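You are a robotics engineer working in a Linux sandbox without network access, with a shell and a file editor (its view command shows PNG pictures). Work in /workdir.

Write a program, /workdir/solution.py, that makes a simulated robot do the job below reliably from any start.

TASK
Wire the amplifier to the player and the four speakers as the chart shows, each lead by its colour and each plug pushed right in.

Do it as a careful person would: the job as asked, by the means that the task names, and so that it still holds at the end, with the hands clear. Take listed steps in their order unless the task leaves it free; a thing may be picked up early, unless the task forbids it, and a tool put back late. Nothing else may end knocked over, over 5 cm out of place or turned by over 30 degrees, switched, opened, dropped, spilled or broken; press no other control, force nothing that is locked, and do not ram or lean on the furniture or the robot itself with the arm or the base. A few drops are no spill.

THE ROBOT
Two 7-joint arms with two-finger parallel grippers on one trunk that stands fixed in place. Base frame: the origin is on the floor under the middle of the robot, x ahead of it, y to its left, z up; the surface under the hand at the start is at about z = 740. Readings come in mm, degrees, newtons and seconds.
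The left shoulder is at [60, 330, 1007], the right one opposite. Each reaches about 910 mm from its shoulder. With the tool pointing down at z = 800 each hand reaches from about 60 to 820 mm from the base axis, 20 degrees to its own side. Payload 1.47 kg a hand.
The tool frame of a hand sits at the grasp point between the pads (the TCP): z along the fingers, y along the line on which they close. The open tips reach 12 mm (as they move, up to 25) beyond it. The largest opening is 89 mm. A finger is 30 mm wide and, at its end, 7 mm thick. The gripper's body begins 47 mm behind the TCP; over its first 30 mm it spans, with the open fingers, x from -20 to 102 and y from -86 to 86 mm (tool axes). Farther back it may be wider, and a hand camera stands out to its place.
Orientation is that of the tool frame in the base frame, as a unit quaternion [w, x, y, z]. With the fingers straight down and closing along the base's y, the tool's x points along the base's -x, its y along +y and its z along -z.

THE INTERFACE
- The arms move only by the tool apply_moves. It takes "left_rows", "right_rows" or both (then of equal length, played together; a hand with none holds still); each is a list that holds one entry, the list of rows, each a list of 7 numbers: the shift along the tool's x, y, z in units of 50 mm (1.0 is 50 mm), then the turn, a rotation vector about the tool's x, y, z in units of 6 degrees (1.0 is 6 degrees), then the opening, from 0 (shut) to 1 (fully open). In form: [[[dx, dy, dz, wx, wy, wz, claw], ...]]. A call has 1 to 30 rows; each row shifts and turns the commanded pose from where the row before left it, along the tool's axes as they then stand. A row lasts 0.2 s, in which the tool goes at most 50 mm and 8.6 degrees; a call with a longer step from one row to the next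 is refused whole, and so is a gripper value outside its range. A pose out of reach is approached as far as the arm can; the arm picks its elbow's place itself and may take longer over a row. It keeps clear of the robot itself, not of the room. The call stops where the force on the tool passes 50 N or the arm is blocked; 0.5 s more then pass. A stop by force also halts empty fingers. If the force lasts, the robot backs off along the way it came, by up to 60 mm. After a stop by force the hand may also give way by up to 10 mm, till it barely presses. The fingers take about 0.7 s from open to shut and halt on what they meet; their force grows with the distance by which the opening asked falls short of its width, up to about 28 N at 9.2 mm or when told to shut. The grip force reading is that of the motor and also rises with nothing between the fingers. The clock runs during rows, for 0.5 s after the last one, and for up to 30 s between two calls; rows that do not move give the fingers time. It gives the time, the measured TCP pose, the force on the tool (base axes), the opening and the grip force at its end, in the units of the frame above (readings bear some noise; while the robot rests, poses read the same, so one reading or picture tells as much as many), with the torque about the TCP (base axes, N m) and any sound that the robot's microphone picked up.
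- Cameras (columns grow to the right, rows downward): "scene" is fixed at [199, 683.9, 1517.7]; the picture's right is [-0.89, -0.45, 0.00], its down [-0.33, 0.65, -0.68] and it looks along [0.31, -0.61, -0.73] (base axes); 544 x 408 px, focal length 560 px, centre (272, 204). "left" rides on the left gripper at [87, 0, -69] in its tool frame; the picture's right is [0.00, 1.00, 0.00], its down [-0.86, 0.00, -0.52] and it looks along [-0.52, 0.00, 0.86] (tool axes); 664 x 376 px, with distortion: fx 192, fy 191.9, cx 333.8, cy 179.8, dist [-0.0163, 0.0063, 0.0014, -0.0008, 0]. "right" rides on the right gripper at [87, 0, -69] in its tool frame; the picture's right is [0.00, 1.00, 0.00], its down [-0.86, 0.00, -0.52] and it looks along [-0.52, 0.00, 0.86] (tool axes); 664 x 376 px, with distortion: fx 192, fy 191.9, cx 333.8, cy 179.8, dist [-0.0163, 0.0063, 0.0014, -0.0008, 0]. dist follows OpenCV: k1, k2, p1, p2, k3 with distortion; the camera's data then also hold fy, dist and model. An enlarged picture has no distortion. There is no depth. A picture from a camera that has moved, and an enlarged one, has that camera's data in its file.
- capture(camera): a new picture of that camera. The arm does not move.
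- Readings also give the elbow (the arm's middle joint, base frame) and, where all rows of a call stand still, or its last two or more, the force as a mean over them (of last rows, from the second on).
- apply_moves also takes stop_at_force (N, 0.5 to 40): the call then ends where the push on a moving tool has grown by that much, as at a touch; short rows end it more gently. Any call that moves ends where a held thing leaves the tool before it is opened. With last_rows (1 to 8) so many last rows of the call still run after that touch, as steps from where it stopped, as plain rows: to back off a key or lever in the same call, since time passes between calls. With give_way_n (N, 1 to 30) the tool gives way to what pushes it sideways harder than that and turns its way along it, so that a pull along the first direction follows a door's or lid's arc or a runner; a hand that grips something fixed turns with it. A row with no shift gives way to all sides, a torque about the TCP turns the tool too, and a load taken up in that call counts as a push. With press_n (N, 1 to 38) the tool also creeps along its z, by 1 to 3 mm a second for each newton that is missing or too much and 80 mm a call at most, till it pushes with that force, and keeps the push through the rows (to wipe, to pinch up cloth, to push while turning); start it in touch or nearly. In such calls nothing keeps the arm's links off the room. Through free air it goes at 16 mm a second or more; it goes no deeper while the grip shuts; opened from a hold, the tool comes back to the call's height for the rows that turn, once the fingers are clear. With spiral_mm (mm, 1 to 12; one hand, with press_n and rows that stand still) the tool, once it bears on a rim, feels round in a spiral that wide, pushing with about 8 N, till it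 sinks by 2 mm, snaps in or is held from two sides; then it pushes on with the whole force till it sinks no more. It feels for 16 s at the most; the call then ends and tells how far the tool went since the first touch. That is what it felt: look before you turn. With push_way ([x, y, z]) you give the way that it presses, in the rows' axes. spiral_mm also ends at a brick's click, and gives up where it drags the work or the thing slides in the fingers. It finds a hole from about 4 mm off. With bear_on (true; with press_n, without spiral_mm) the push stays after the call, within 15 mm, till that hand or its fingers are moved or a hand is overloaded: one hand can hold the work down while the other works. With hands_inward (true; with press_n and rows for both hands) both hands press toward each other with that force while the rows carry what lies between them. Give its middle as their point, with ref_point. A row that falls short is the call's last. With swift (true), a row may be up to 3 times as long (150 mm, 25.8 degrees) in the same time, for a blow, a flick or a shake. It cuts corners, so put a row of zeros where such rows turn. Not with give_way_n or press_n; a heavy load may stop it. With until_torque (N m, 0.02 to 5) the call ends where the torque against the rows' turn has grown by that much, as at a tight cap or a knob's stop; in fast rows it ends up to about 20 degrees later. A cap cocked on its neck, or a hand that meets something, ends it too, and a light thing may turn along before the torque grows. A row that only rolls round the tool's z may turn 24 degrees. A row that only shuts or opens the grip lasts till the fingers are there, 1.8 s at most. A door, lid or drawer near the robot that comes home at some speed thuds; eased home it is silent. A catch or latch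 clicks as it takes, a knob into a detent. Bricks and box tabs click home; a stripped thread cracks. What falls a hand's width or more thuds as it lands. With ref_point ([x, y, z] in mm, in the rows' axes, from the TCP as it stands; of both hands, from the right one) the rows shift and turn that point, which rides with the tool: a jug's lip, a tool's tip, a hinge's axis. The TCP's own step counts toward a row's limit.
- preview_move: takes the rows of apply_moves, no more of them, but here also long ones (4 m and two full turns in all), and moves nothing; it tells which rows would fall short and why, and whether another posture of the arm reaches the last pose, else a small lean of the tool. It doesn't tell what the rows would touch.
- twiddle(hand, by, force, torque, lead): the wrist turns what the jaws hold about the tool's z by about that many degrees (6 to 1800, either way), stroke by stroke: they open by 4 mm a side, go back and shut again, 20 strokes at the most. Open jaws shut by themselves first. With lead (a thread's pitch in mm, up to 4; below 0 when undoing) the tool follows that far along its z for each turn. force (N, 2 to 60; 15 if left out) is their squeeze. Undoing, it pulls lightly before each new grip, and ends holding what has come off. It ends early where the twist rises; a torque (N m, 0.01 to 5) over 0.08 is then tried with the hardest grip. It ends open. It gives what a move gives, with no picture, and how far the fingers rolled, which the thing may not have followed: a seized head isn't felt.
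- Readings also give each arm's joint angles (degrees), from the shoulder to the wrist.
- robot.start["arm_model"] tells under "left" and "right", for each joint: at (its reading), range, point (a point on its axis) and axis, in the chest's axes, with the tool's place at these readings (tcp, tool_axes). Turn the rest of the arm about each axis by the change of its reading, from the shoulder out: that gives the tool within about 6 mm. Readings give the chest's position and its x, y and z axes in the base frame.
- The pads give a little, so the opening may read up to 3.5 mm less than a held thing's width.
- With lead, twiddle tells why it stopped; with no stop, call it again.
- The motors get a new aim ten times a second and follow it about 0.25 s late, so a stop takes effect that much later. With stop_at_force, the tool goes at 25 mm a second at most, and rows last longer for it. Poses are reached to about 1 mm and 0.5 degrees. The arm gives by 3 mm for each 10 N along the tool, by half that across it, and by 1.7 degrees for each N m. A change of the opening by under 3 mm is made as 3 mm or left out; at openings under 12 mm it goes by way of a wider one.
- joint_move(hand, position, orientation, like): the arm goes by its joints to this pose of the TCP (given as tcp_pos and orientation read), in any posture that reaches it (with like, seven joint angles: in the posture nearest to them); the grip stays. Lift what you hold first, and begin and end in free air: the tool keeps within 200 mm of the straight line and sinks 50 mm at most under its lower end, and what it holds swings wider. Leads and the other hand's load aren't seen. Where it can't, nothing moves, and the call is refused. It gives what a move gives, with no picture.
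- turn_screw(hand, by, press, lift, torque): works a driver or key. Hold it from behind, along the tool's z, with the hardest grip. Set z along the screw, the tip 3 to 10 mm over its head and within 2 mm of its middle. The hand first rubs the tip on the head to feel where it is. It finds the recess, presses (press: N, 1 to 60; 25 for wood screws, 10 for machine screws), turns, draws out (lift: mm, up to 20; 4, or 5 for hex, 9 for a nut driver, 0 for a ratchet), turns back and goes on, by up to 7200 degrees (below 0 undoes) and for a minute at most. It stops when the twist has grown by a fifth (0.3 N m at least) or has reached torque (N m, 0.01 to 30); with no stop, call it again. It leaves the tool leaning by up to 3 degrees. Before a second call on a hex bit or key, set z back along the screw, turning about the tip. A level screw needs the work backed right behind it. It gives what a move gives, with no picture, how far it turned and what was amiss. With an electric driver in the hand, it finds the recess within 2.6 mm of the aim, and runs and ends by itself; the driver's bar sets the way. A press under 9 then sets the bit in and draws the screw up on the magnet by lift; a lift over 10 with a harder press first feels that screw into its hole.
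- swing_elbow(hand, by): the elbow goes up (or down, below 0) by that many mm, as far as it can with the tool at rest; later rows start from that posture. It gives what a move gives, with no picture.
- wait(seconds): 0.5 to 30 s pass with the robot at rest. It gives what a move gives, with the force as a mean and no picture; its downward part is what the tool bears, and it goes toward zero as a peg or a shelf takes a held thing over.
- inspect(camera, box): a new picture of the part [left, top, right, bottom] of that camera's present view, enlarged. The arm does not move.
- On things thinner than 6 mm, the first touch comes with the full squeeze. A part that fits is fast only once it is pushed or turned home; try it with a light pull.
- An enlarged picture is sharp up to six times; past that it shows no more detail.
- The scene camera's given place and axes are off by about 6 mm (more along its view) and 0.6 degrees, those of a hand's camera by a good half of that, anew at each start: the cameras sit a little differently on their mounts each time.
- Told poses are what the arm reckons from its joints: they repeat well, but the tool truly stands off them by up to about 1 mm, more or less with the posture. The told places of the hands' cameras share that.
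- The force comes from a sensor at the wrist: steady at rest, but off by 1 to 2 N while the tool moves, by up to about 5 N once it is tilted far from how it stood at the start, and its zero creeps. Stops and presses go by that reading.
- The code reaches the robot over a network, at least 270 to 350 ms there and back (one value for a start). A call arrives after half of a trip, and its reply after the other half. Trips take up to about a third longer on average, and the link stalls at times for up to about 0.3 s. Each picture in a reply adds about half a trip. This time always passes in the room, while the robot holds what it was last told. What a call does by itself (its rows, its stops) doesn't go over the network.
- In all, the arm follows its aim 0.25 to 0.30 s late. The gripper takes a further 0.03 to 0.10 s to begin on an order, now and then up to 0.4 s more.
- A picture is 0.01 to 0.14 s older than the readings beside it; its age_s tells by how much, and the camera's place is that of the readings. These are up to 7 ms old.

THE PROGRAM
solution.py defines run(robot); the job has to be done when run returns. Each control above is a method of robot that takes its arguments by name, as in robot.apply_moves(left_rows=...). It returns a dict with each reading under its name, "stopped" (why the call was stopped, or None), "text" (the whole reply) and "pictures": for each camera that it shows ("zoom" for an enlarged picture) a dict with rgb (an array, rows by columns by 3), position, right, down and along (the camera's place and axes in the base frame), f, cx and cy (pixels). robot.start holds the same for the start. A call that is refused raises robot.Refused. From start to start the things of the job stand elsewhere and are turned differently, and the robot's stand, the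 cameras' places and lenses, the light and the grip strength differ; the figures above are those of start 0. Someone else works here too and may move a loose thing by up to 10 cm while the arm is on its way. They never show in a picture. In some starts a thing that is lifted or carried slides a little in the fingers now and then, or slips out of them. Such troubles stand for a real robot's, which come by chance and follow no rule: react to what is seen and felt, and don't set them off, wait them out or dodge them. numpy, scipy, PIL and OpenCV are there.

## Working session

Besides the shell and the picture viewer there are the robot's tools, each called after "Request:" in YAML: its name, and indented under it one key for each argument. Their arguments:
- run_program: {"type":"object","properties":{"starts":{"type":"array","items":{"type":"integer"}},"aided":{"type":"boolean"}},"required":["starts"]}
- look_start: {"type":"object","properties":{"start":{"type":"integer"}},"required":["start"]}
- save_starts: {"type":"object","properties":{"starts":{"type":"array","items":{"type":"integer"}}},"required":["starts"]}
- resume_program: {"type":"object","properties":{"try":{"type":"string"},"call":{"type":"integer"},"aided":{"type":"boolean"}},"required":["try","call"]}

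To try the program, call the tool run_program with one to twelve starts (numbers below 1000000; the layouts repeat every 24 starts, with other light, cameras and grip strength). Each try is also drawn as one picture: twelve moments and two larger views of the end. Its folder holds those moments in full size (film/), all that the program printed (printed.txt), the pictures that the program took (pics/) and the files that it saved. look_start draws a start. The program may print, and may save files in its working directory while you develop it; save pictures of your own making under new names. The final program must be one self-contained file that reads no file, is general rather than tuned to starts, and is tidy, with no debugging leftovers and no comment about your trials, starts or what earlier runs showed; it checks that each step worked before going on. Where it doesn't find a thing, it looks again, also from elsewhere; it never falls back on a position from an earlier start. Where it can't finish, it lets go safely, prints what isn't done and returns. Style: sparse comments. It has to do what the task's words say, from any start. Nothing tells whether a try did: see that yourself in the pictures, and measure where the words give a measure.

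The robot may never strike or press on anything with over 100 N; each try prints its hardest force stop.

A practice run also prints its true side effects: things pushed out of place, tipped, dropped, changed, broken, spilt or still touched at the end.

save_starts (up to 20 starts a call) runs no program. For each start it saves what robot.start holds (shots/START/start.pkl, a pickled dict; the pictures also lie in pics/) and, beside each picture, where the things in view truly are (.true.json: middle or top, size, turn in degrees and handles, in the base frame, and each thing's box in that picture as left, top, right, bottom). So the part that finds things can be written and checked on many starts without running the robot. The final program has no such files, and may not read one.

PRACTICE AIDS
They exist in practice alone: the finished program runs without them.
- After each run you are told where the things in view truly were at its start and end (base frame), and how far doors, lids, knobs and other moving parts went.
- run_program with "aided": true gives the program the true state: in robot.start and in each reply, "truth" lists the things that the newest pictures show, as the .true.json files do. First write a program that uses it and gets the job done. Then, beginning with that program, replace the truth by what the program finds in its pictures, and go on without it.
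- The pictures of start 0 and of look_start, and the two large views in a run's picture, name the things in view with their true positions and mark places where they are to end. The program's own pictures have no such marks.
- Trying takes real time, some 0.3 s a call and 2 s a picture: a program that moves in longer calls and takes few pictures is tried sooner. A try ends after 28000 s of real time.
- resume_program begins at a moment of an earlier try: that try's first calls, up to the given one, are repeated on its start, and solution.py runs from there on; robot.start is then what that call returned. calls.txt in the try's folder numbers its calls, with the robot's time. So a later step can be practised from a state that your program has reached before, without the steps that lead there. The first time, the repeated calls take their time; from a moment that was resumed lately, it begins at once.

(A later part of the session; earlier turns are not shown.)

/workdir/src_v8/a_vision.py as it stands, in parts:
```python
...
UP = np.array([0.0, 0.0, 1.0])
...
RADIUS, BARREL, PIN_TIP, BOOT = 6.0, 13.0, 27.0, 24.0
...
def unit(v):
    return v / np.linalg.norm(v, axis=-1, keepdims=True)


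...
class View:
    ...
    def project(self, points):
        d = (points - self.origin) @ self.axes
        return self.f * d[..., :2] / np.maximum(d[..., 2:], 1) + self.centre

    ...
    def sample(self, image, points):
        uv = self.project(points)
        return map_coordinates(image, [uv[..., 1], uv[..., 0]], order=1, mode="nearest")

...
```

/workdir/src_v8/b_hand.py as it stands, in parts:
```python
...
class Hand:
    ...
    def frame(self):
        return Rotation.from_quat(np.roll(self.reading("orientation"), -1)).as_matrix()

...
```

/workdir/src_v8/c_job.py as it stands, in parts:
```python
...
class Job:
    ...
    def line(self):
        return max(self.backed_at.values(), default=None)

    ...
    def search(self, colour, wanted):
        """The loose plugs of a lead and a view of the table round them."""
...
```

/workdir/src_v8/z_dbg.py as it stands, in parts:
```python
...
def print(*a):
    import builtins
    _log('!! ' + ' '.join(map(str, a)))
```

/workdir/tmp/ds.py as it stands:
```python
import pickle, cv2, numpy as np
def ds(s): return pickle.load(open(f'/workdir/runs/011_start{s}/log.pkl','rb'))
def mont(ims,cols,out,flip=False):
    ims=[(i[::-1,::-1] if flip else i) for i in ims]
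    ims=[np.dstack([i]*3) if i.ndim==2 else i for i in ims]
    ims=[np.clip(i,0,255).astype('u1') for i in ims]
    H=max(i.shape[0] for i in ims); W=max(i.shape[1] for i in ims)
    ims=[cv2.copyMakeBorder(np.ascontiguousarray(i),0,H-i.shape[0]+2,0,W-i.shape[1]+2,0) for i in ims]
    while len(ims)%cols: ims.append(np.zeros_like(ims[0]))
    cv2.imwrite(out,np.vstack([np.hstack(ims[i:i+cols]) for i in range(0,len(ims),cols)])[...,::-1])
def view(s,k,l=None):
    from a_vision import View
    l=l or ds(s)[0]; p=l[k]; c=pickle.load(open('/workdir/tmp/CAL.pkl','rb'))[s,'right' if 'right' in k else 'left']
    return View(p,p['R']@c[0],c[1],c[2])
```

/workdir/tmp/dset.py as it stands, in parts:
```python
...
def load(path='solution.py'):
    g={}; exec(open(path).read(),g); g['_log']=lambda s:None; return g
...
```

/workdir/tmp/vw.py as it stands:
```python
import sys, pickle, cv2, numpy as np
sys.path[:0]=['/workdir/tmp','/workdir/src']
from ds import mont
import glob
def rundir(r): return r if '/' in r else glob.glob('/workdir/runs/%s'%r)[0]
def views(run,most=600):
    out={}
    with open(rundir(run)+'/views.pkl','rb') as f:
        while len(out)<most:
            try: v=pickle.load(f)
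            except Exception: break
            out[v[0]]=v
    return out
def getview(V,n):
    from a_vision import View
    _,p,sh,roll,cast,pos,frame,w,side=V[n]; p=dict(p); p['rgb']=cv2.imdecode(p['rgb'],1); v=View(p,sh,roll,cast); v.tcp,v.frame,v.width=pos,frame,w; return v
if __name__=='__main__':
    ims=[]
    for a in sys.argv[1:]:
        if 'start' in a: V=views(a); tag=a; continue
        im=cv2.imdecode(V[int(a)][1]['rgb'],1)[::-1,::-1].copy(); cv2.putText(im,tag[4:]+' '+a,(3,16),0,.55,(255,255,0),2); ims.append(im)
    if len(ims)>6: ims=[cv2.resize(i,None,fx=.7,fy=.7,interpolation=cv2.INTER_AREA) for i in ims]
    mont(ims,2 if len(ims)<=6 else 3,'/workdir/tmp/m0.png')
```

```bash
cd /workdir && grep -h -E "^\[[0-9]+\] (measure|grip|held|sight|depth|spiral|RESULT|lay|gap)|^!!" runs/037_start128/log.txt | sed -n '/measure green/,$p' | head -60 | cut -c1-200; python tmp/vw.py 037_start128 147 148 149
```

```text
[819] measure green (332.8,213.5,746.0) (328.8,209.5,746.0) ((330.9,210.2,744.8),-167.4,0.36,0.72)
[819] grip 1.75 left (192.8,0.00,0,-16,0,18) () z0.00
!! Setback: a finger landed on something
[855] gap green -2.80 0.66 0.00 ring (-2.86,-0.96,0.00) 0.42
[855] RESULT green (AMPLIFIER,105.0) False None
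[865] gap green -2.60 0.68 0.00 ring (-1.44,-0.31,0.00) 0.43
[865] RESULT green (FL,0.00) False None
[874] grip 0.15 left (194.0,0.00,0,12,0,23) (direct) z0.00
[885] measure green (330.8,212.5,746.0) (330.8,209.5,746.0) ((331.1,210.2,744.6),-167.6,0.55,0.70)
[885] grip 1.90 left (192.4,0.00,0,-30,0,23) () z0.00
[897] held (30.4,-0.00,20.7) 3.7
[897] lay down 0.85 (422.8,154.6,766.7) 302.4
[930] grip 0.15 left (220.0,0.00,0,12,0,23) (direct) z0.00
[938] measure green (334.8,197.0,746.0) (335.8,195.0,746.0) ((336.7,196.6,745.3),-141.5,1.35,0.69)
[938] grip 0.15 left (218.7,0.00,0,12,0,23) (direct) z0.00
[949] held (-12.3,-0.00,20.0) 11.3
[964] sight (-3.0,-1.33,0.00) 0.46 slip -1.60 0.76
[968] depth 8.0
[971] depth 13.8 -1.26
[980] gap green 0.00 0.55 1.00 ring (0.97,0.05,0.00) 0.44
[980] RESULT green (AMPLIFIER,105.0) True 0.00
[990] grip 0.00 left (240.0,0.00,0,12,0,23) (direct) z0.00
[997] measure green (425.8,185.5,746.0) (426.8,184.5,746.0) ((427.2,184.5,743.9),-116.7,1.59,0.66)
[997] grip 0.00 left (243.7,0.00,0,12,0,23) (direct) z0.00
[1009] held (-12.4,-0.00,20.3) 11.3
[1026] sight (-1.76,-0.00,0.00) 0.47 slip 3.2 0.79
[1026] lay down 1.12 (385.1,230.0,766.3) 360.0
!! Setback: the plug has shifted in the fingers
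[1061] gap green -2.60 0.64 0.00 ring (-0.93,-0.85,0.00) 0.42
[1061] RESULT green (FL,0.00) False None
[1070] grip 0.16 left (4.0,0.00,0,12,0,23) (direct) z0.00
[1082] measure green (400.8,239.5,746.0) (404.8,239.5,746.0) ((401.5,239.7,743.7),4.2,-1.75,0.73)
[1082] grip 0.29 left (4.5,0.00,0,12,0,18) (direct) z0.05
[1094] held (-12.1,-0.00,20.3) 11.3
[1110] sight (-1.69,-0.70,0.00) 0.45 slip 2.60 0.73
[1115] depth 4.1
[1134] spiral 5.4
[1137] depth 7.0 -0.12
[1139] depth 24.6 4.9
[1148] gap green -2.40 0.71 0.03 ring (1.07,1.66,0.00) 0.47
[1148] RESULT green (FL,0.00) False None
!! Setback: the green plug did not stay in
[1164] gap green -2.60 0.69 0.04 ring (-0.51,0.77,0.00) 0.43
[1164] RESULT green (FL,0.00) False None
[1211] grip 2.43 left (316.0,0.00,0,39,0,23) () z0.48
[1224] measure green (578.8,414.8,746.0) (575.8,397.8,746.0) ((569.9,407.5,763.2),-68.6,33.4,0.56)
[1224] grip 13.8 left (291.4,15.0,0,39,5.5,18) (crowded) z11.60
!! Setback: no free stretch of the green cable shows
[1237] gap green -2.60 0.65 0.03 ring (-0.02,-0.71,0.00) 0.43
[1237] RESULT green (FL,0.00) False None
[1248] grip 12.4 left (306.0,0.00,0,39,5.5,23) () z10.32
[1253] measure green (579.8,406.8,746.0) (575.8,397.8,746.0) ((570.3,407.6,763.1),-68.4,32.4,0.58)
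[1253] grip 13.3 left (291.6,15.0,0,39,5.5,18) (crowded) z11.10
!! Setback: no free stretch of the green cable shows
[1265] gap green -2.60 0.66 0.04 ring (-0.61,-1.00,0.00) 0.43
[1265] RESULT green (FL,0.00) False None
[1277] grip 11.4 left (306.0,0.00,0,39,5.5,23) () z9.31
[1283] measure green (579.8,407.8,746.0) (575.8,397.8,746.0) ((570.3,407.4,763.0),-69.2,34.1,0.57)
[1283] grip 14.6 left (290.8,15.0,0,39,5.5,23) (crowded) z12.49
!! Setback: no free stretch of the green cable shows
```

```bash
cd /workdir && cat > tmp/ins.py <<'EOF'
import glob,re,sys
rows=[]
for f in sorted(glob.glob('runs/0[23]*/log.txt')):
    run=f.split('/')[1]
    if int(run[:3])<24: continue
    L=open(f).read().split('\n')
    i=0
    while i<len(L):
        m=re.match(r'\[(\d+)\] sight .* slip (\S+) (\S+)',L[i])
        if m:
            t=m.group(1); slip=m.group(2); seq=[]
            j=i+1
            while j<len(L) and not re.match(r'\[\d+\] sight',L[j]):
                l=L[j]
                mm=re.match(r'\[\d+\] (depth|spiral) (\S+)',l)
                if mm: seq.append(mm.group(1)[0]+mm.group(2))
                if 'snap' in l and l.startswith('    '): seq.append('SNAP')
                mm=re.search(r'first touch: (\[.*?\])',l)
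                if mm: seq.append(mm.group(1).replace(' ',''))
                mm=re.match(r'\[\d+\] RESULT \S+ \S+ (\S+) (\S+)',l)
                if mm: seq.append('R:'+mm.group(1)[0]+mm.group(2))
                if l.startswith('!!'): seq.append(l[12:40]); break
                if re.match(r'\[\d+\] (search|locate)',l): break
                j+=1
            rows.append((run,t,slip,seq))
        i+=1
print(len(rows))
for r in rows:
    s=r[3]
    if any(x.startswith('s') and x[1] in '-0123456789' for x in s) or not any('SNAP' in x for x in s[:6]) : print(r[0],r[1],'slip',r[2],' '.join(s)[:150])
import numpy as np
sl=np.array([float(r[2]) for r in rows]); print(np.percentile(sl,[1,5,25,50,75,95,99]))
EOF
python tmp/ins.py
```

```text
723
024_start17 397 slip -4.0 the plug has shifted in the 
024_start18 727 slip 2.60 the plug has shifted in the 
024_start19 530 slip -1.60 d1.74 [5.6,7.2,1.4] s6.9 d8.7 SNAP d17.4 R:TNone the red plug did not stay in
024_start20 199 slip -1.80 d2.10 [6.2,-7.3,2.8] s8.0 SNAP d12.3 R:T0.40
024_start20 282 slip -2.80 d-2.28 SNAP [6.2,0.4,1.0] s10.9 R:T0.20
024_start20 690 slip -3.2 d-2.26 [10.3,0.5,3.2] s7.4 SNAP d12.0 R:T0.00
024_start21 438 slip 0.20 d1.75 [5.1,0.0,0.9] s6.5 d13.1 SNAP d15.5 R:T0.40
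024_start25 527 slip -2.00 d1.89 [7.7,0.3,1.6] s9.1 SNAP d14.8 R:T-0.20
024_start28 262 slip -1.80 d0.20 SNAP [12.4,0.6,0.9] s12.7 R:T0.60
024_start28 1468 slip -2.00 d1.50 SNAP [6.3,0.2,0.3] s14.4 R:T0.00
024_start31 507 slip -1.40 d2.98 [7.8,0.1,-1.1] s9.3 d14.3 SNAP d17.4 R:T0.00
024_start31 1076 slip -2.60 d1.53 [9.6,0.1,1.5] s10.9 SNAP d14.7 R:T-0.20
024_start35 761 slip -0.40 d0.65 [6.5,0.0,1.3] s7.3 d7.3 SNAP d14.0 R:T-0.20
026_start101 242 slip -2.20 d1.21 [5.9,-0.9,2.9] s5.9 d7.6 SNAP d16.1 R:T0.00
026_start103 999 slip -2.60 d0.93 [5.1,5.0,4.0] s5.1 d5.6 d5.6 R:FNone the yellow plug did not stay
026_start104 458 slip -2.00 d0.32 [7.0,0.0,1.2] s7.3 d8.8 SNAP d13.9 R:T0.20
026_start104 1166 slip -0.40 d3.4 [5.9,-5.6,2.0] s8.5 d9.4 SNAP d18.2 R:T0.40
026_start105 290 slip -2.40 d0.48 [6.3,0.2,1.6] s6.8 d10.1 SNAP d16.0 R:T0.20
026_start107 226 slip -1.40 d1.16 [5.1,0.0,2.4] s5.9 d5.8 d6.5 R:F8.0 SNAP R:T-0.40
026_start107 792 slip -3.2 d0.01 [8.5,-0.1,2.1] s7.9 SNAP d13.5 R:T0.40
026_start96 741 slip -1.00 d0.30 SNAP [6.8,-2.7,0.3] s13.2 R:T1.20
026_start97 1141 slip -0.60 d1.57 SNAP [7.8,-0.1,1.4] s14.5 R:T0.00
026_start98 370 slip -2.40 d2.75 [5.1,-0.2,1.1] s7.1 d7.6 SNAP d16.4 R:T0.00
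026_start99 701 slip -0.00 d1.37 [5.5,0.2,1.1] s9.3 SNAP d14.2 R:T0.20
027_start100 382 slip -0.80 d-0.24 [5.1,-1.0,4.4] s4.6 d4.9 d6.8 R:F6.8 SNAP R:T0.20
027_start108 901 slip -1.80 d0.93 [6.2,3.0,1.8] s6.6 d6.8 SNAP d15.6 R:T0.00
027_start108 1374 slip 5.6 the plug has shifted in the 
027_start109 1297 slip -1.60 d0.20 [6.6,5.7,1.7] s9.0 d12.3 SNAP d14.9 R:T-0.20
027_start111 449 slip -0.80 d0.22 [7.4,-1.0,-1.0] s6.9 SNAP d12.9 R:T0.80
027_start111 841 slip -0.40 d0.93 [6.7,-2.6,0.0] s7.8 d8.3 SNAP d15.9 R:T0.60
027_start114 637 slip -2.40 d1.21 [5.8,0.3,0.6] s7.8 SNAP d14.4 R:T-0.20
027_start115 320 slip -0.40 d1.83 [6.3,-3.9,2.3] s10.5 SNAP d14.7 R:T0.00
027_start115 525 slip -0.20 d2.87 [6.6,-0.2,0.7] s8.6 SNAP d16.2 R:T0.00
027_start115 713 slip -0.60 d2.69 [18.3,-1.2,0.1] s20.6 d22.8 d24.5 R:FNone the yellow plug did not stay
027_start116 380 slip -1.20 d0.59 SNAP [12.9,-0.1,0.5] s13.6 R:T0.00
033_start108 1030 slip -1.20 d1.46 [7.4,0.4,2.0] s10.4 d13.4 SNAP d15.2 R:T0.00
033_start108 1413 slip -0.40 d2.68 [5.5,-7.7,0.3] s10.7 SNAP d15.4 R:T0.00
033_start110 765 slip -1.20 d-1.04 [7.6,-1.3,2.7] s6.2 SNAP d13.2 R:T-0.20
033_start115 559 slip -1.00 d1.45 [5.0,5.8,6.8] s5.7 d5.9 d6.5 R:FNone the red plug did not stay in
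033_start118 240 slip -1.60 d2.20 [8.0,-1.5,5.1] s9.8 d11.8 SNAP d17.3 R:T-0.40
033_start118 608 slip -2.20 d2.31 [5.8,0.1,0.7] s7.5 d10.6 SNAP d16.6 R:T0.00
033_start119 541 slip -1.80 d1.92 [6.0,4.5,1.8] s6.8 d8.0 SNAP d17.8 R:T0.00
033_start119 1067 slip -0.60 d0.98 [5.5,0.4,0.7] s9.6 SNAP d13.9 R:T0.20
033_start120 605 slip -1.20 d1.25 [9.4,-0.4,1.9] s10.0 SNAP d13.9 R:T-0.20
033_start121 307 slip -1.80 d1.54 [5.8,0.1,1.1] s6.9 d8.0 SNAP d16.2 R:T0.20
033_start121 375 slip -2.00 d1.51 SNAP [5.7,-0.2,0.6] s12.8 R:T0.20
033_start121 613 slip -3.6 d0.08 [6.7,0.1,1.2] s6.5 d9.5 SNAP d14.0 R:T0.00
033_start121 882 slip -4.0 d3.9 [8.3,0.1,1.6] s8.8 SNAP d13.5 R:T-0.20
033_start121 1833 slip -3.8 d0.13 [8.0,0.2,1.7] s7.7 d8.8 SNAP d14.1 R:T0.00 R:T-0.20 R:T-0.20 R:T0.00 R:T0.20 R:T0.20 R:T-0.20 R:T0.20 R:T-0.20 R:T0.60 R:T0.00 R:T0.00 R:T0.00
033_start123 297 slip -2.00 d1.63 [6.4,8.2,0.1] s10.4 d11.6 SNAP d17.3 R:T-0.20
033_start123 501 slip -1.00 d1.25 [9.8,-2.0,-2.8] s11.0 SNAP d15.8 R:T0.00
033_start124 364 slip -2.20 d1.55 [7.8,-0.4,1.0] s9.0 SNAP d14.3 R:T0.00
033_start124 984 slip -3.6 d0.90 SNAP [6.6,0.1,1.0] s13.4 R:T0.00
033_start124 1097 slip 4.4 the plug has shifted in the 
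033_start124 1186 slip -1.20 d1.59 [6.6,0.6,1.3] s8.6 d13.2 SNAP d15.9 R:T0.20
033_start125 357 slip -2.80 d0.89 [8.6,0.1,1.6] s9.6 SNAP d14.3 R:T-0.40
033_start126 720 slip 0.20 d2.80 [9.7,0.9,1.7] s11.4 SNAP d16.3 R:T0.20
034_start115 1268 slip -1.20 d4.3 [7.8,5.7,4.2] s10.4 SNAP d15.0 R:T0.20
037_start127 299 slip -2.80 d0.66 [6.0,0.3,1.0] s7.0 SNAP d14.2 R:T-0.40
037_start128 525 slip -2.60 d4.1 [8.0,-0.1,1.4] s8.2 d9.6 SNAP d14.2 R:T-0.20
037_start128 1026 slip 3.2 the plug has shifted in the 
037_start128 1110 slip 2.60 d4.1 [1.1,-1.7,5.7] s5.4 d7.0 d24.6 R:FNone the green plug did not stay 
037_start129 728 slip -1.20 d0.62 [9.3,1.5,-1.6] s9.4 d10.9 SNAP d16.5 R:T0.00
037_start129 858 slip -1.40 d1.52 [5.0,0.1,1.4] s6.7 d9.6 SNAP d16.6 R:T0.20
037_start130 582 slip -2.40 d4.4 [7.8,0.5,1.2] s8.5 SNAP d14.1 R:T0.00
037_start130 1168 slip -2.80 d1.01 [8.9,0.5,1.5] s9.3 SNAP d13.9 R:T0.20 R:T0.00 R:T-0.20 R:T0.00 R:T0.00 R:T0.00 R:T-0.40 R:T-0.20 R:T0.00 R:T0.00 R:T0.00 R:T0.00 R:T-0.20
037_start131 292 slip -2.40 d-0.05 [6.1,-0.7,1.5] s5.7 d8.1 SNAP d15.0 R:T0.00
037_start132 564 slip -2.60 d1.73 [8.0,-0.3,1.9] s9.1 d10.3 SNAP d15.2 R:T0.00
037_start132 1320 slip -1.60 d1.13 [6.3,-0.6,1.5] s6.8 d6.9 d10.6 R:F3.8 SNAP R:T-0.20 R:T0.20 R:T0.00 R:T0.00 R:T0.00 R:T0.00 R:T-0.20 R:T-0.40 R:T0.00 R:T0.00 R:T0.00 R:T-0.20 R
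037_start133 380 slip -1.40 d2.18 [6.0,0.2,0.9] s7.8 SNAP d15.7 R:T0.20
037_start135 460 slip -1.80 d0.24 [6.6,-1.2,1.3] s6.8 d7.3 d13.0 SNAP R:F1.20
037_start135 780 slip -1.60 d0.12 [5.0,3.4,5.7] s4.1 d4.3 d4.9 R:F11.4 R:F13.2 R:F14.6 R:F14.6 the yellow plug will not go 
037_start136 514 slip -1.60 d2.29 [7.1,-0.3,0.5] s8.5 SNAP d15.6 R:T-0.20
037_start136 714 slip -1.20 d1.75 [5.9,0.3,1.0] s7.2 SNAP d15.2 R:T0.00
[-3.2 -2.6 -1.8 -1.2 -0.4  0.8  2. ]
```

View /workdir/tmp/m0.png

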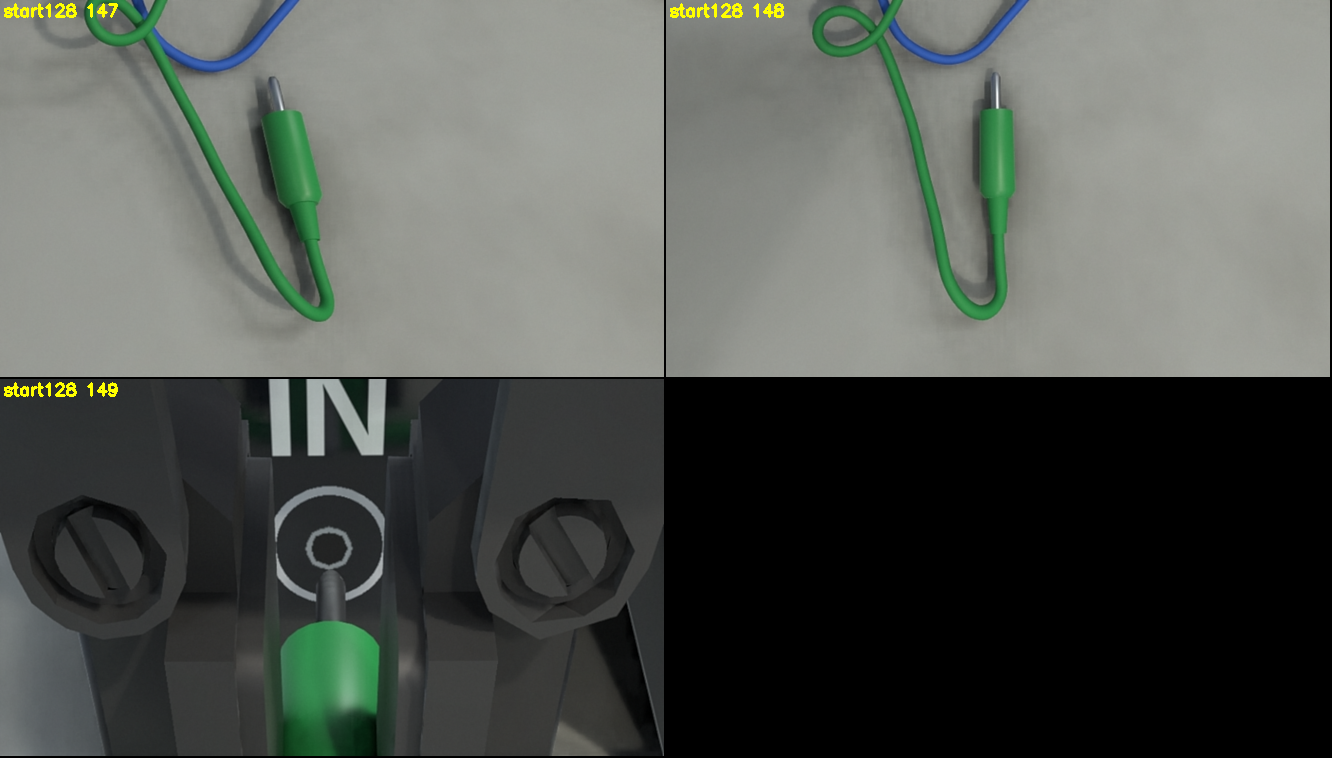

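```bash
cd /workdir && sed -n '/^def barrel_end/,/^def /p;/^def fit_socket/,/^def /p' src/a_vision.py; cat tmp/vw.py
```

```text
def fit_socket(view, guess, yaw, visible=None):
    """The middle of the ring near guess, on its level, and how clearly it shows.
    Without a test of what is visible, only the arc that a plug would leave free counts."""
    angles = np.linspace(0, 2 * np.pi, 48, endpoint=False)[:, None]
    spokes = np.cos(angles) * left_of(yaw) + np.sin(angles) * UP
    spokes, radii = np.vstack([spokes, spokes[::3]]), np.repeat([8.1, 2.8], [48, 16])[:, None]
    arc = (radii[:, 0] > RADIUS) & (spokes[:, 2] > -0.6)
    steps = np.array([heading(yaw), left_of(yaw)])
    image = np.log(view.grey + 10)

    def score(trials):
        middle = guess + (trials @ steps)[:, None]
        inner, ring, outer = (view.sample(image, middle + (radii + d) * spokes) for d in (-1.2, 0, 1.2))
        weight = visible(middle + radii * spokes) if visible else arc
        return (np.clip(ring - np.maximum(inner, outer), -0.1, 0.25) * weight).sum(-1) / (weight.sum(-1) + 8) / 0.25

    grid = np.mgrid[-12:12.1:0.6, -8:8.1:0.5].reshape(2, -1).T
    best, quality = climb(score, grid[score(grid).argmax()], (0.5, 0.4), 3, 60)
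    return guess + best @ steps, quality


def cable_under(view, colour, ring):
def barrel_end(view, colour, top, way, offsets):
    """How far along way from top the barrel's colour ends, seen against a dark panel."""
    a, b = view.chroma()
    hue = np.radians(HUES.get(colour, 0))
    image = 0.35 * view.grey + (colour != "white") * (a * np.cos(hue) + b * np.sin(hue))
    across = np.array([-2.8, -2.2, 2.2, 2.8])[:, None]
    rim = top + across * np.cross(UP, way) - across ** 2 / (2 * RADIUS) * UP
    before, after = (view.sample(image, rim + (offsets[:, None, None] + d) * way).mean(1) for d in (-0.8, 0.8))
    drop = (before - after) / (np.abs(before).max() + 5)
    return offsets[drop.argmax()], drop.max()
import sys, pickle, cv2, numpy as np
sys.path[:0]=['/workdir/tmp','/workdir/src']
from ds import mont
import glob
def rundir(r): return r if '/' in r else glob.glob('/workdir/runs/%s'%r)[0]
def views(run,most=600):
    out={}
    with open(rundir(run)+'/views.pkl','rb') as f:
        while len(out)<most:
            try: v=pickle.load(f)
            except Exception: break
            out[v[0]]=v
    return out
def getview(V,n):
    from a_vision import View
    _,p,sh,roll,cast,pos,frame,w,side=V[n]; p=dict(p); p['rgb']=cv2.imdecode(p['rgb'],1); v=View(p,sh,roll,cast); v.tcp,v.frame,v.width=pos,frame,w; return v
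if __name__=='__main__':
    ims=[]
    for a in sys.argv[1:]:
        if 'start' in a: V=views(a); tag=a; continue
        im=cv2.imdecode(V[int(a)][1]['rgb'],1)[::-1,::-1].copy(); cv2.putText(im,tag[4:]+' '+a,(3,16),0,.55,(255,255,0),2); ims.append(im)
    if len(ims)>6: ims=[cv2.resize(i,None,fx=.7,fy=.7,interpolation=cv2.INTER_AREA) for i in ims]
    mont(ims,2 if len(ims)<=6 else 3,'/workdir/tmp/m0.png')
```

```bash
cd /workdir && cat > tmp/ins2.py <<'EOF'
import glob,re,sys
import numpy as np
rows=[]
for f in sorted(glob.glob('runs/0[23]*/log.txt')):
    run=f.split('/')[1]
    if int(run[:3])<24: continue
    L=open(f).read().split('\n')
    held=None
    for i,l in enumerate(L):
        m=re.match(r'\[\d+\] held \((.*?)\)',l)
        if m: held=[float(v) for v in m.group(1).split(',')]
        m=re.match(r'\[(\d+)\] sight \((.*?)\) (\S+) slip (\S+) (\S+)',l)
        if not m: continue
        slip=float(m.group(4)); P=[]; spiral=False; d1=None; snap=False
        for l2 in L[i+1:i+16]:
            if l2.startswith('!!') or 'lay down' in l2: break
            mm=re.match(r'    ([lr]) .*yaw(\S+) at\((.*?)\) F\((.*?)\)',l2)
            if mm:
                P.append([float(v) for v in mm.group(3).split(',')]+[float(v) for v in mm.group(4).split(',')]+[float(mm.group(2).split('/')[1])]); side=mm.group(1)
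                if 'spiral_mm' in l2: spiral=True
                if 'snap' in l2: snap=True
                if "'press_n': 1," in l2: break
            mm=re.match(r'\[\d+\] depth (\S+)',l2)
            if mm and d1 is None: d1=float(mm.group(1))
        if len(P)>=3 and snap:
            P=np.array(P)
            rows.append((slip,spiral,d1,P[-1,1]-P[0,1],P[-1,2]-P[0,2],P[1,4],P[1,5],held[2],P[0,2]-held[2],side=='l',P[-1,6]))
R=np.array(rows,float); print(len(R))
for name,sel in (('direct',R[:,1]==0),('spiral',R[:,1]==1)):
    r=R[sel]; print(name,len(r))
    for k,n in ((0,'slip'),(2,'d1'),(3,'dy'),(4,'dz'),(5,'Fy'),(6,'Fz'),(7,'heldz'),(8,'z0'),(10,'pitch')): print('  ',n,np.round(np.percentile(r[:,k],[2,10,25,50,75,90,98]),1))
for lo,hi in ((-5,-3),(-3,-2.2),(-2.2,-1.5),(-1.5,-0.7),(-0.7,0.1),(0.1,1),(1,4)):
    r=R[(R[:,0]>lo)&(R[:,0]<=hi)]; print(lo,hi,len(r),'spiral %.2f'%r[:,1].mean(),'dz %.2f'%np.median(r[:,4]),'Fz %.2f'%np.median(r[r[:,1]==0,6]), 'd1 %.1f'%np.median(r[r[:,1]==0,2]))
for lo,hi in ((15,19),(19,19.8),(19.8,20.4),(20.4,21),(21,26)):
    r=R[(R[:,7]>lo)&(R[:,7]<=hi)]; print('held',lo,hi,len(r),'spiral %.2f'%r[:,1].mean(),'dz %.2f'%np.median(r[:,4]))
for lo,hi in ((780,784.4),(784.4,784.8),(784.8,785.2),(785.2,785.6),(785.6,790)):
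    r=R[(R[:,8]>lo)&(R[:,8]<=hi)]; print('z0',lo,hi,len(r),'spiral %.2f'%r[:,1].mean(),'dz %.2f'%np.median(r[:,4]))
for s in (0,1):
    r=R[R[:,9]==s]; print('left' if s else 'right',len(r),r[:,1].mean(),np.median(r[:,4]),np.median(r[:,3]))
EOF
python tmp/ins2.py 2>&1 | grep -v -i warn
```

```text
  r=R[(R[:,7]>lo)&(R[:,7]<=hi)]; print('held',lo,hi,len(r),'spiral %.2f'%r[:,1].mean(),'dz %.2f'%np.median(r[:,4]))
  ret = ret.dtype.type(ret / rcount)
  return _methods._mean(a, axis=axis, dtype=dtype,
705
direct 644
   slip [-3.  -2.4 -1.8 -1.2 -0.4  0.4  1.2]
   d1 [ 7.   8.   8.6  9.3 10.2 11.  12.6]
   dy [-2.6 -1.6 -0.7  0.3  1.1  2.2  3.9]
   dz [-2.4 -1.5 -1.  -0.5  0.   0.3  0.7]
   Fy [-3.6 -2.1 -0.9  0.6  2.6  3.8  4.7]
   Fz [0.7 1.7 2.5 3.2 3.9 4.6 5.3]
   heldz [19.9 20.1 20.4 20.7 21.1 21.4 21.8]
   z0 [784.1 784.5 784.7 785.  785.3 785.5 785.8]
   pitch [-1. -1. -1. -1.  0.  1.  2.]
spiral 61
   slip [-3.8 -2.8 -2.4 -1.8 -1.2 -0.4  0.2]
   d1 [-2.   0.1  0.6  1.5  1.9  2.9  4.3]
   dy [-7.  -2.3 -1.   0.2  1.2  2.6  8. ]
   dz [-3.6 -2.9 -2.3 -0.3  0.9  1.5  2.6]
   Fy [-4.8 -1.9 -0.6  0.5  2.3  3.4  5. ]
   Fz [1.8 2.1 2.8 3.6 4.3 4.9 5.5]
   heldz [19.9 20.2 20.4 20.6 21.  21.4 22.2]
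   z0 [784.1 784.2 784.6 784.9 785.2 785.5 785.7]
   pitch [-4.8 -3.  -3.  -2.   0.   1.   1.8]
-5 -3 21 spiral 0.29 dz -0.40 Fz 3.60 d1 9.0
-3 -2.2 107 spiral 0.14 dz -0.40 Fz 3.25 d1 8.9
-2.2 -1.5 131 spiral 0.11 dz -0.30 Fz 3.50 d1 9.2
-1.5 -0.7 213 spiral 0.07 dz -0.40 Fz 3.10 d1 9.3
-0.7 0.1 140 spiral 0.06 dz -0.60 Fz 3.10 d1 9.6
0.1 1 79 spiral 0.03 dz -0.80 Fz 3.00 d1 9.7
1 4 14 spiral 0.00 dz -1.05 Fz 1.85 d1 9.7
held 15 19 0 spiral nan dz nan
held 19 19.8 13 spiral 0.08 dz -0.40
held 19.8 20.4 198 spiral 0.08 dz -0.50
held 20.4 21 317 spiral 0.10 dz -0.40
held 21 26 177 spiral 0.07 dz -0.50
z0 780 784.4 58 spiral 0.17 dz 0.20
z0 784.4 784.8 169 spiral 0.10 dz 0.00
z0 784.8 785.2 284 spiral 0.07 dz -0.40
z0 785.2 785.6 156 spiral 0.06 dz -0.90
z0 785.6 790 38 spiral 0.08 dz -1.00
right 196 0.0663265306122449 -0.3000000000000682 -0.79999999999999
left 509 0.09430255402750491 -0.5 0.5999999999999943
```

```bash
cd /workdir && cat > tmp/sv.py <<'EOF'
import glob,re,sys,pickle,cv2,numpy as np,os
sys.path[:0]=['/workdir/tmp','/workdir/src']
from vw import views
out=[]
for f in sorted(glob.glob('runs/03[37]*/log.txt')+glob.glob('runs/02[67]*/log.txt')):
    run=f.split('/')[1]
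    if not os.path.exists('runs/%s/views.pkl'%run): continue
    L=open(f).read().split('\n'); V=None
    for i,l in enumerate(L):
        m=re.match(r'\[\d+\] held \((.*?)\)',l)
        if m: held=[float(v) for v in m.group(1).split(',')]
        m=re.match(r'\[\d+\] measure (\w+)',l)
        if m: colour=m.group(1)
        m=re.match(r'\[(\d+)\] sight \((.*?)\) (\S+) slip (\S+) (\S+)',l)
        if not m: continue
        n=int(L[i-1].split()[1]); V=V or views(run,2000)
        d1=None; sp=None; snap=False
        for l2 in L[i+1:i+16]:
            if l2.startswith('!!') or 'lay down' in l2: break
            mm=re.search(r'first touch: (\[.*?\])',l2)
            if mm: sp=eval(mm.group(1))
            if 'snap' in l2 and l2.startswith('    '): snap=True
            mm=re.match(r'\[\d+\] depth (\S+)',l2)
            if mm and d1 is None: d1=float(mm.group(1))
            if "'press_n': 1," in l2: break
        out.append(dict(run=run,t=int(m.group(1)),colour=colour,held=held,slip=float(m.group(4)),d1=d1,sp=sp,snap=snap,v=V[n]))
pickle.dump(out,open('tmp/sights.pkl','wb')); print(len(out))
EOF
python tmp/sv.py; cat > tmp/sv2.py <<'EOF'
import pickle,cv2,numpy as np,sys
sys.path[:0]=['/workdir/tmp','/workdir/src']
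from ds import mont
S=pickle.load(open('tmp/sights.pkl','rb'))
bad=[s for s in S if not s['snap']]
sp=[s for s in S if s['snap'] and s['sp']][::4]
ok=[s for s in S if s['snap'] and not s['sp']][::40]
ims=[]
for s in (bad+sp[:11]+ok)[:32]:
    im=cv2.imdecode(s['v'][1]['rgb'],1)[::-1,::-1]; im=im[60:330,250:414].copy()
    im=np.clip(im*1.4,0,255).astype('uint8')
    cv2.putText(im,'%s %.1f'%(s['run'][9:],s['slip']),(2,12),0,.42,(255,255,0),1)
    cv2.putText(im,'%s %s'%(s['sp'],'' if s['snap'] else 'X'),(2,26),0,.4,(0,255,255),1)
    ims.append(im)
mont(ims,8,'tmp/m0.png')
EOF
python tmp/sv2.py
```

```text
572
```

View /workdir/tmp/m0.png

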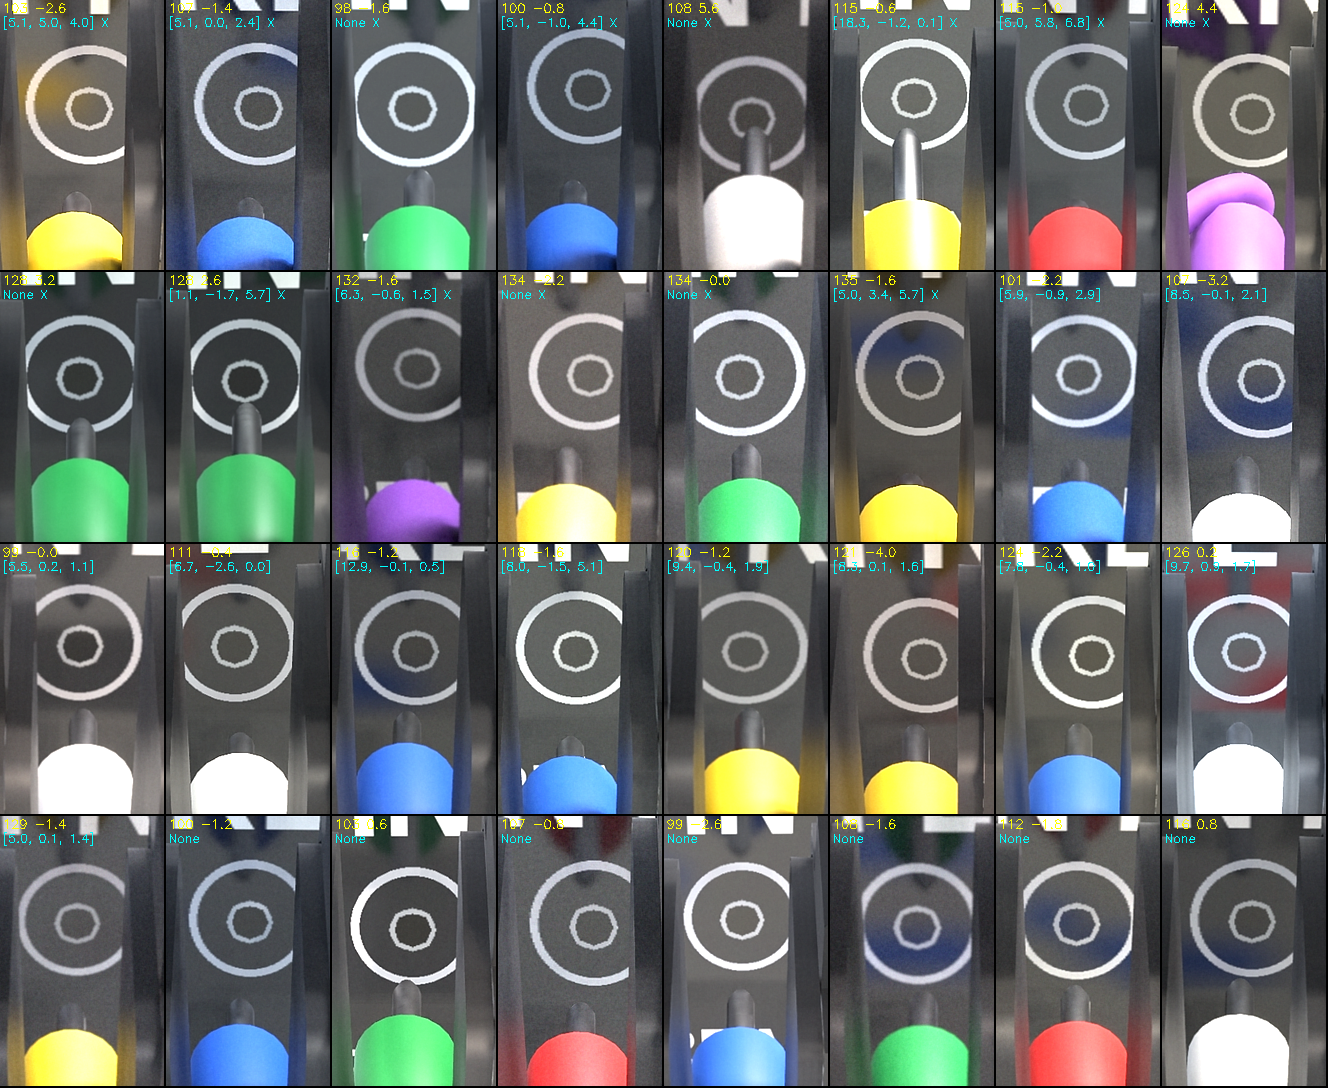

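```bash
cd /workdir && sed -n 1,150p src/a_vision.py
```

```text
"""Wire the amplifier to the player and the four speakers. Units: mm, degrees, newtons."""
from collections import Counter
from dataclasses import dataclass, field, replace
from functools import cached_property, lru_cache, partial
from itertools import product

import cv2
import numpy as np
from PIL import Image, ImageDraw, ImageFont
from scipy.ndimage import map_coordinates, maximum_filter, maximum_filter1d
from scipy.spatial.transform import Rotation

TABLE = 740.0
SOCKET_Z = TABLE + 45
DEPTH = 80.0
UP = np.array([0.0, 0.0, 1.0])

# A plug, measured from the middle of its barrel.
RADIUS, BARREL, PIN_TIP, BOOT = 6.0, 13.0, 27.0, 24.0
CABLE_LENGTH = 400.0

SPEAKERS = ("FL", "RL", "FR", "RR")
WIDTH = {"AMPLIFIER": 260.0, "PLAYER": 100.0, **dict.fromkeys(SPEAKERS, 70.0)}
HEIGHT = {"AMPLIFIER": 72.0, "PLAYER": 72.0, **dict.fromkeys(SPEAKERS, 100.0)}

# The chart: each lead's two sockets, as (device, offset to the left of its middle).
CHART = {
    "blue": (("AMPLIFIER", 63.0), ("RL", 0.0)),
    "red": (("AMPLIFIER", -21.0), ("PLAYER", -22.0)),
    "yellow": (("AMPLIFIER", -63.0), ("FR", 0.0)),
    "white": (("AMPLIFIER", 21.0), ("PLAYER", 22.0)),
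    "green": (("AMPLIFIER", 105.0), ("FL", 0.0)),
    "purple": (("AMPLIFIER", -105.0), ("RR", 0.0)),
}
HUES = {"red": 30, "yellow": 80, "green": 166, "blue": -107, "purple": -57}


# ---------------------------------------------------------------- geometry

def wrap(angle):
    return (angle + 180) % 360 - 180


def unit(v):
    return v / np.linalg.norm(v, axis=-1, keepdims=True)


def heading(yaw, pitch=0.0):
    yaw, pitch = np.broadcast_arrays(np.radians(yaw), np.radians(pitch))
    return np.stack([np.cos(yaw) * np.cos(pitch), np.sin(yaw) * np.cos(pitch), np.sin(pitch)], -1)


def yaw_of(v):
    return np.degrees(np.arctan2(v[1], v[0]))


def left_of(yaw):
    return heading(np.add(yaw, 90))


def box(xs, ys, zs):
    return np.array([(x, y, z) for x in xs for y in ys for z in zs], float)


def climb(score, start, spread, rounds=8, count=160):
    """Maximise a vectorised score near start (cross-entropy method)."""
    rng = np.random.default_rng(0)
    best, mean, spread = np.array(start, float), np.array(start, float), np.array(spread, float)
    for _ in range(rounds):
        trials = np.vstack([best, mean, mean + spread * rng.standard_normal((count, len(mean)))])
        values = score(trials)
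        elite = trials[np.argsort(-values)[:count // 10]]
        best, mean, spread = elite[0], elite.mean(0), 0.7 * elite.std(0) + 0.3 * spread
    return best, values.max()


@dataclass
class Device:
    name: str
    x: float  # x, y: the middle of the face that bears the sockets
    y: float
    yaw: float

    def point(self, back=0.0, left=0.0, z=TABLE):
        back, left, z = (np.asarray(v, float)[..., None] for v in (back, left, z))
        return np.array([self.x, self.y, 0]) + back * heading(self.yaw) + left * left_of(self.yaw) + z * UP

    def corners(self, z=TABLE):
        half = WIDTH[self.name] / 2
        return self.point([0, 0, DEPTH, DEPTH], [-half, half, half, -half], z)

    def distance(self, points):
        """Level distance from the footprint, negative inside it."""
        d = points - self.point(DEPTH / 2)
        out = np.abs(np.stack([d @ heading(self.yaw), d @ left_of(self.yaw)], -1))
        out -= [DEPTH / 2, WIDTH[self.name] / 2]
        return np.linalg.norm(np.maximum(out, 0), axis=-1) + np.minimum(out.max(-1), 0)


@dataclass
class Plug:
    pos: np.ndarray
    yaw: float
    pitch: float = 0.0
    score: float = 0.0

    def point(self, ahead, left=0.0):
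        ahead, left = (np.asarray(v, float)[..., None] for v in (ahead, left))
        return self.pos + ahead * heading(self.yaw, self.pitch) + left * left_of(self.yaw)

    def strip(self, aheads, lefts):
        return self.point(aheads[:, None], lefts)

    def distance(self, points):
        """Level distance from the barrel, the pin or the boot, negative inside them."""
        ahead, side = (points - self.pos) @ heading(self.yaw), np.abs((points - self.pos) @ left_of(self.yaw))
        parts = ((-BARREL - 2, BARREL, RADIUS), (BARREL, PIN_TIP, 1.8), (-BOOT, -BARREL, 3.0))
        return np.min([np.max([rear - ahead, ahead - front, side - radius], 0) for rear, front, radius in parts], 0)


# ------------------------------------------------------------------ vision

class View:
    """An undistorted picture with its camera's pose."""

    def __init__(self, picture, shift=(0, 0, 0), turn=(0, 0, 0), cast=(1, 1, 1)):
        self.rgb = cv2.GaussianBlur(np.float32(picture["rgb"]) / np.float32(cast), (0, 0), 0.7)
        self.grey = self.rgb.mean(2)
        self.origin = np.array(picture["position"]) + shift
        axes = np.array([picture[k] for k in ("right", "down", "along")]).T
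        self.axes = axes @ Rotation.from_rotvec(turn, degrees=True).as_matrix()
        self.f = picture["f"]
        self.centre = np.array([picture["cx"], picture["cy"]]) - 0.5
        self.open = np.ones(self.grey.shape, "f4")

    def hide(self, points):
        """Leave what the hull of these points covers out of the search for leads."""
        uv = np.clip(self.project(points), -3000, 3000)
        cv2.fillConvexPoly(self.open, cv2.convexHull(np.int32(uv)), 0)

    def project(self, points):
        d = (points - self.origin) @ self.axes
        return self.f * d[..., :2] / np.maximum(d[..., 2:], 1) + self.centre

    def sees(self, points):
        uv = self.project(points)
        return ((uv > 1) & (uv < np.array(self.grey.shape[::-1]) - 2)).all(-1)

    def sample(self, image, points):
        uv = self.project(points)
```

```bash
cd /workdir && cat > tmp/pin.py <<'EOF'
import pickle,cv2,numpy as np,sys
sys.path[:0]=['/workdir/tmp','/workdir/src']
from a_vision import *
from vw import getview
from ds import mont
def pin_pitch(view, front, way, dbg=False):
    ray = unit(front - view.origin)
    stretch = -(ray @ way) / ray[2]
    lengths = np.arange(RADIUS * stretch + 1.0, 27, 0.25)
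    strip = front + lengths[:, None, None] * way + np.arange(-3.4, 3.5, 0.2)[:, None] * np.cross(UP, way)
    image = view.sample(np.log(view.grey + 10), strip)
    behind = np.linspace(image[:, :4].mean(1), image[:, -4:].mean(1), image.shape[1], axis=1)
    contrast = np.abs(image - behind)[:, 9:-9].mean(1)
    run = np.cumsum(np.clip(contrast, 0, 2*THR) - THR)
    shown = lengths[run.argmax()]
    p = np.degrees(np.arcsin(np.clip(shown / (PIN_TIP - BARREL) / np.hypot(1, stretch), -1, 1)) - np.arctan(1 / stretch))
    return (p, shown, contrast, lengths, run.max()) if dbg else p
THR=0.05
if __name__=='__main__':
    S=pickle.load(open('tmp/sights.pkl','rb'))
    R=[]
    for s in S:
        v=getview({0:s['v']},0)
        front=v.tcp+v.frame@(np.array(s['held'])-(BARREL+s['slip'],0,0))
        p,shown,c,l,m=pin_pitch(v,front,-v.frame[:,0],True)
        s['p']=p; s['shown']=shown; s['tip']=v.project(front-v.frame[:,0]*shown); s['c']=c; s['m']=m
    P=np.array([s['p'] for s in S]); sp=np.array([s['sp'] is not None for s in S])
    print(np.round(np.percentile(P,[1,2,5,10,25,50,75,90,95,98,99]),1))
    for lo,hi in ((-90,-14),(-14,-11),(-11,-8),(-8,-6),(-6,-4),(-4,-2),(-2,0),(0,3),(3,6),(6,10),(10,90)):
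        k=(P>lo)&(P<=hi); print(lo,hi,k.sum(),'spiral',sp[k].sum(),[s['sp'][2] for s,kk in zip(S,k) if kk and s['sp']])
    o=np.argsort(P); ims=[]
    for i in list(o[:24])+list(o[-16:]):
        s=S[i]; im=cv2.imdecode(s['v'][1]['rgb'],1).copy(); im=np.clip(im*1.5,0,255).astype('uint8')
        u,w=s['tip']; cv2.line(im,(int(u)-28,int(w)),(int(u)-17,int(w)),(255,0,0),1); cv2.line(im,(int(u)+28,int(w)),(int(u)+17,int(w)),(255,0,0),1)
        im=im[::-1,::-1][150:330,250:414].copy()
        cv2.putText(im,'%s %.1f p%.0f'%(s['run'][9:],s['slip'],s['p']),(2,12),0,.42,(255,255,0),1)
        cv2.putText(im,'%s %s'%(s['sp'],'' if s['snap'] else 'X'),(2,26),0,.4,(0,255,255),1)
        ims.append(im)
    mont(ims,8,'tmp/m0.png')
EOF
python tmp/pin.py
```

```text
[ 1.9 24.6 33.2 49.2 50.2 51.2 52.2 52.9 53.2 53.7 53.9]
-90 -14 0 spiral 0 []
-14 -11 0 spiral 0 []
-11 -8 2 spiral 2 [5.1, 5.7]
-8 -6 1 spiral 1 [2.9]
-6 -4 0 spiral 0 []
-4 -2 0 spiral 0 []
-2 0 2 spiral 0 []
0 3 2 spiral 0 []
3 6 0 spiral 0 []
6 10 0 spiral 0 []
10 90 565 spiral 54 [4.0, 1.2, 2.0, 1.6, 2.4, 2.1, 0.3, 1.4, 1.1, 1.1, 4.4, 1.8, 1.7, -1.0, 0.0, 0.6, 2.3, 0.7, 0.1, 0.5, 2.0, 0.3, 2.7, 6.8, 0.7, 1.8, 0.7, 1.9, 1.1, 0.6, 1.2, 1.6, 1.7, 0.1, -2.8, 1.0, 1.0, 1.3, 1.6, 1.7, 1.0, 1.4, 5.7, -1.6, 1.4, 1.2, 1.5, 1.5, 1.9, 1.5, 0.9, 1.3, 0.5, 1.0]
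```

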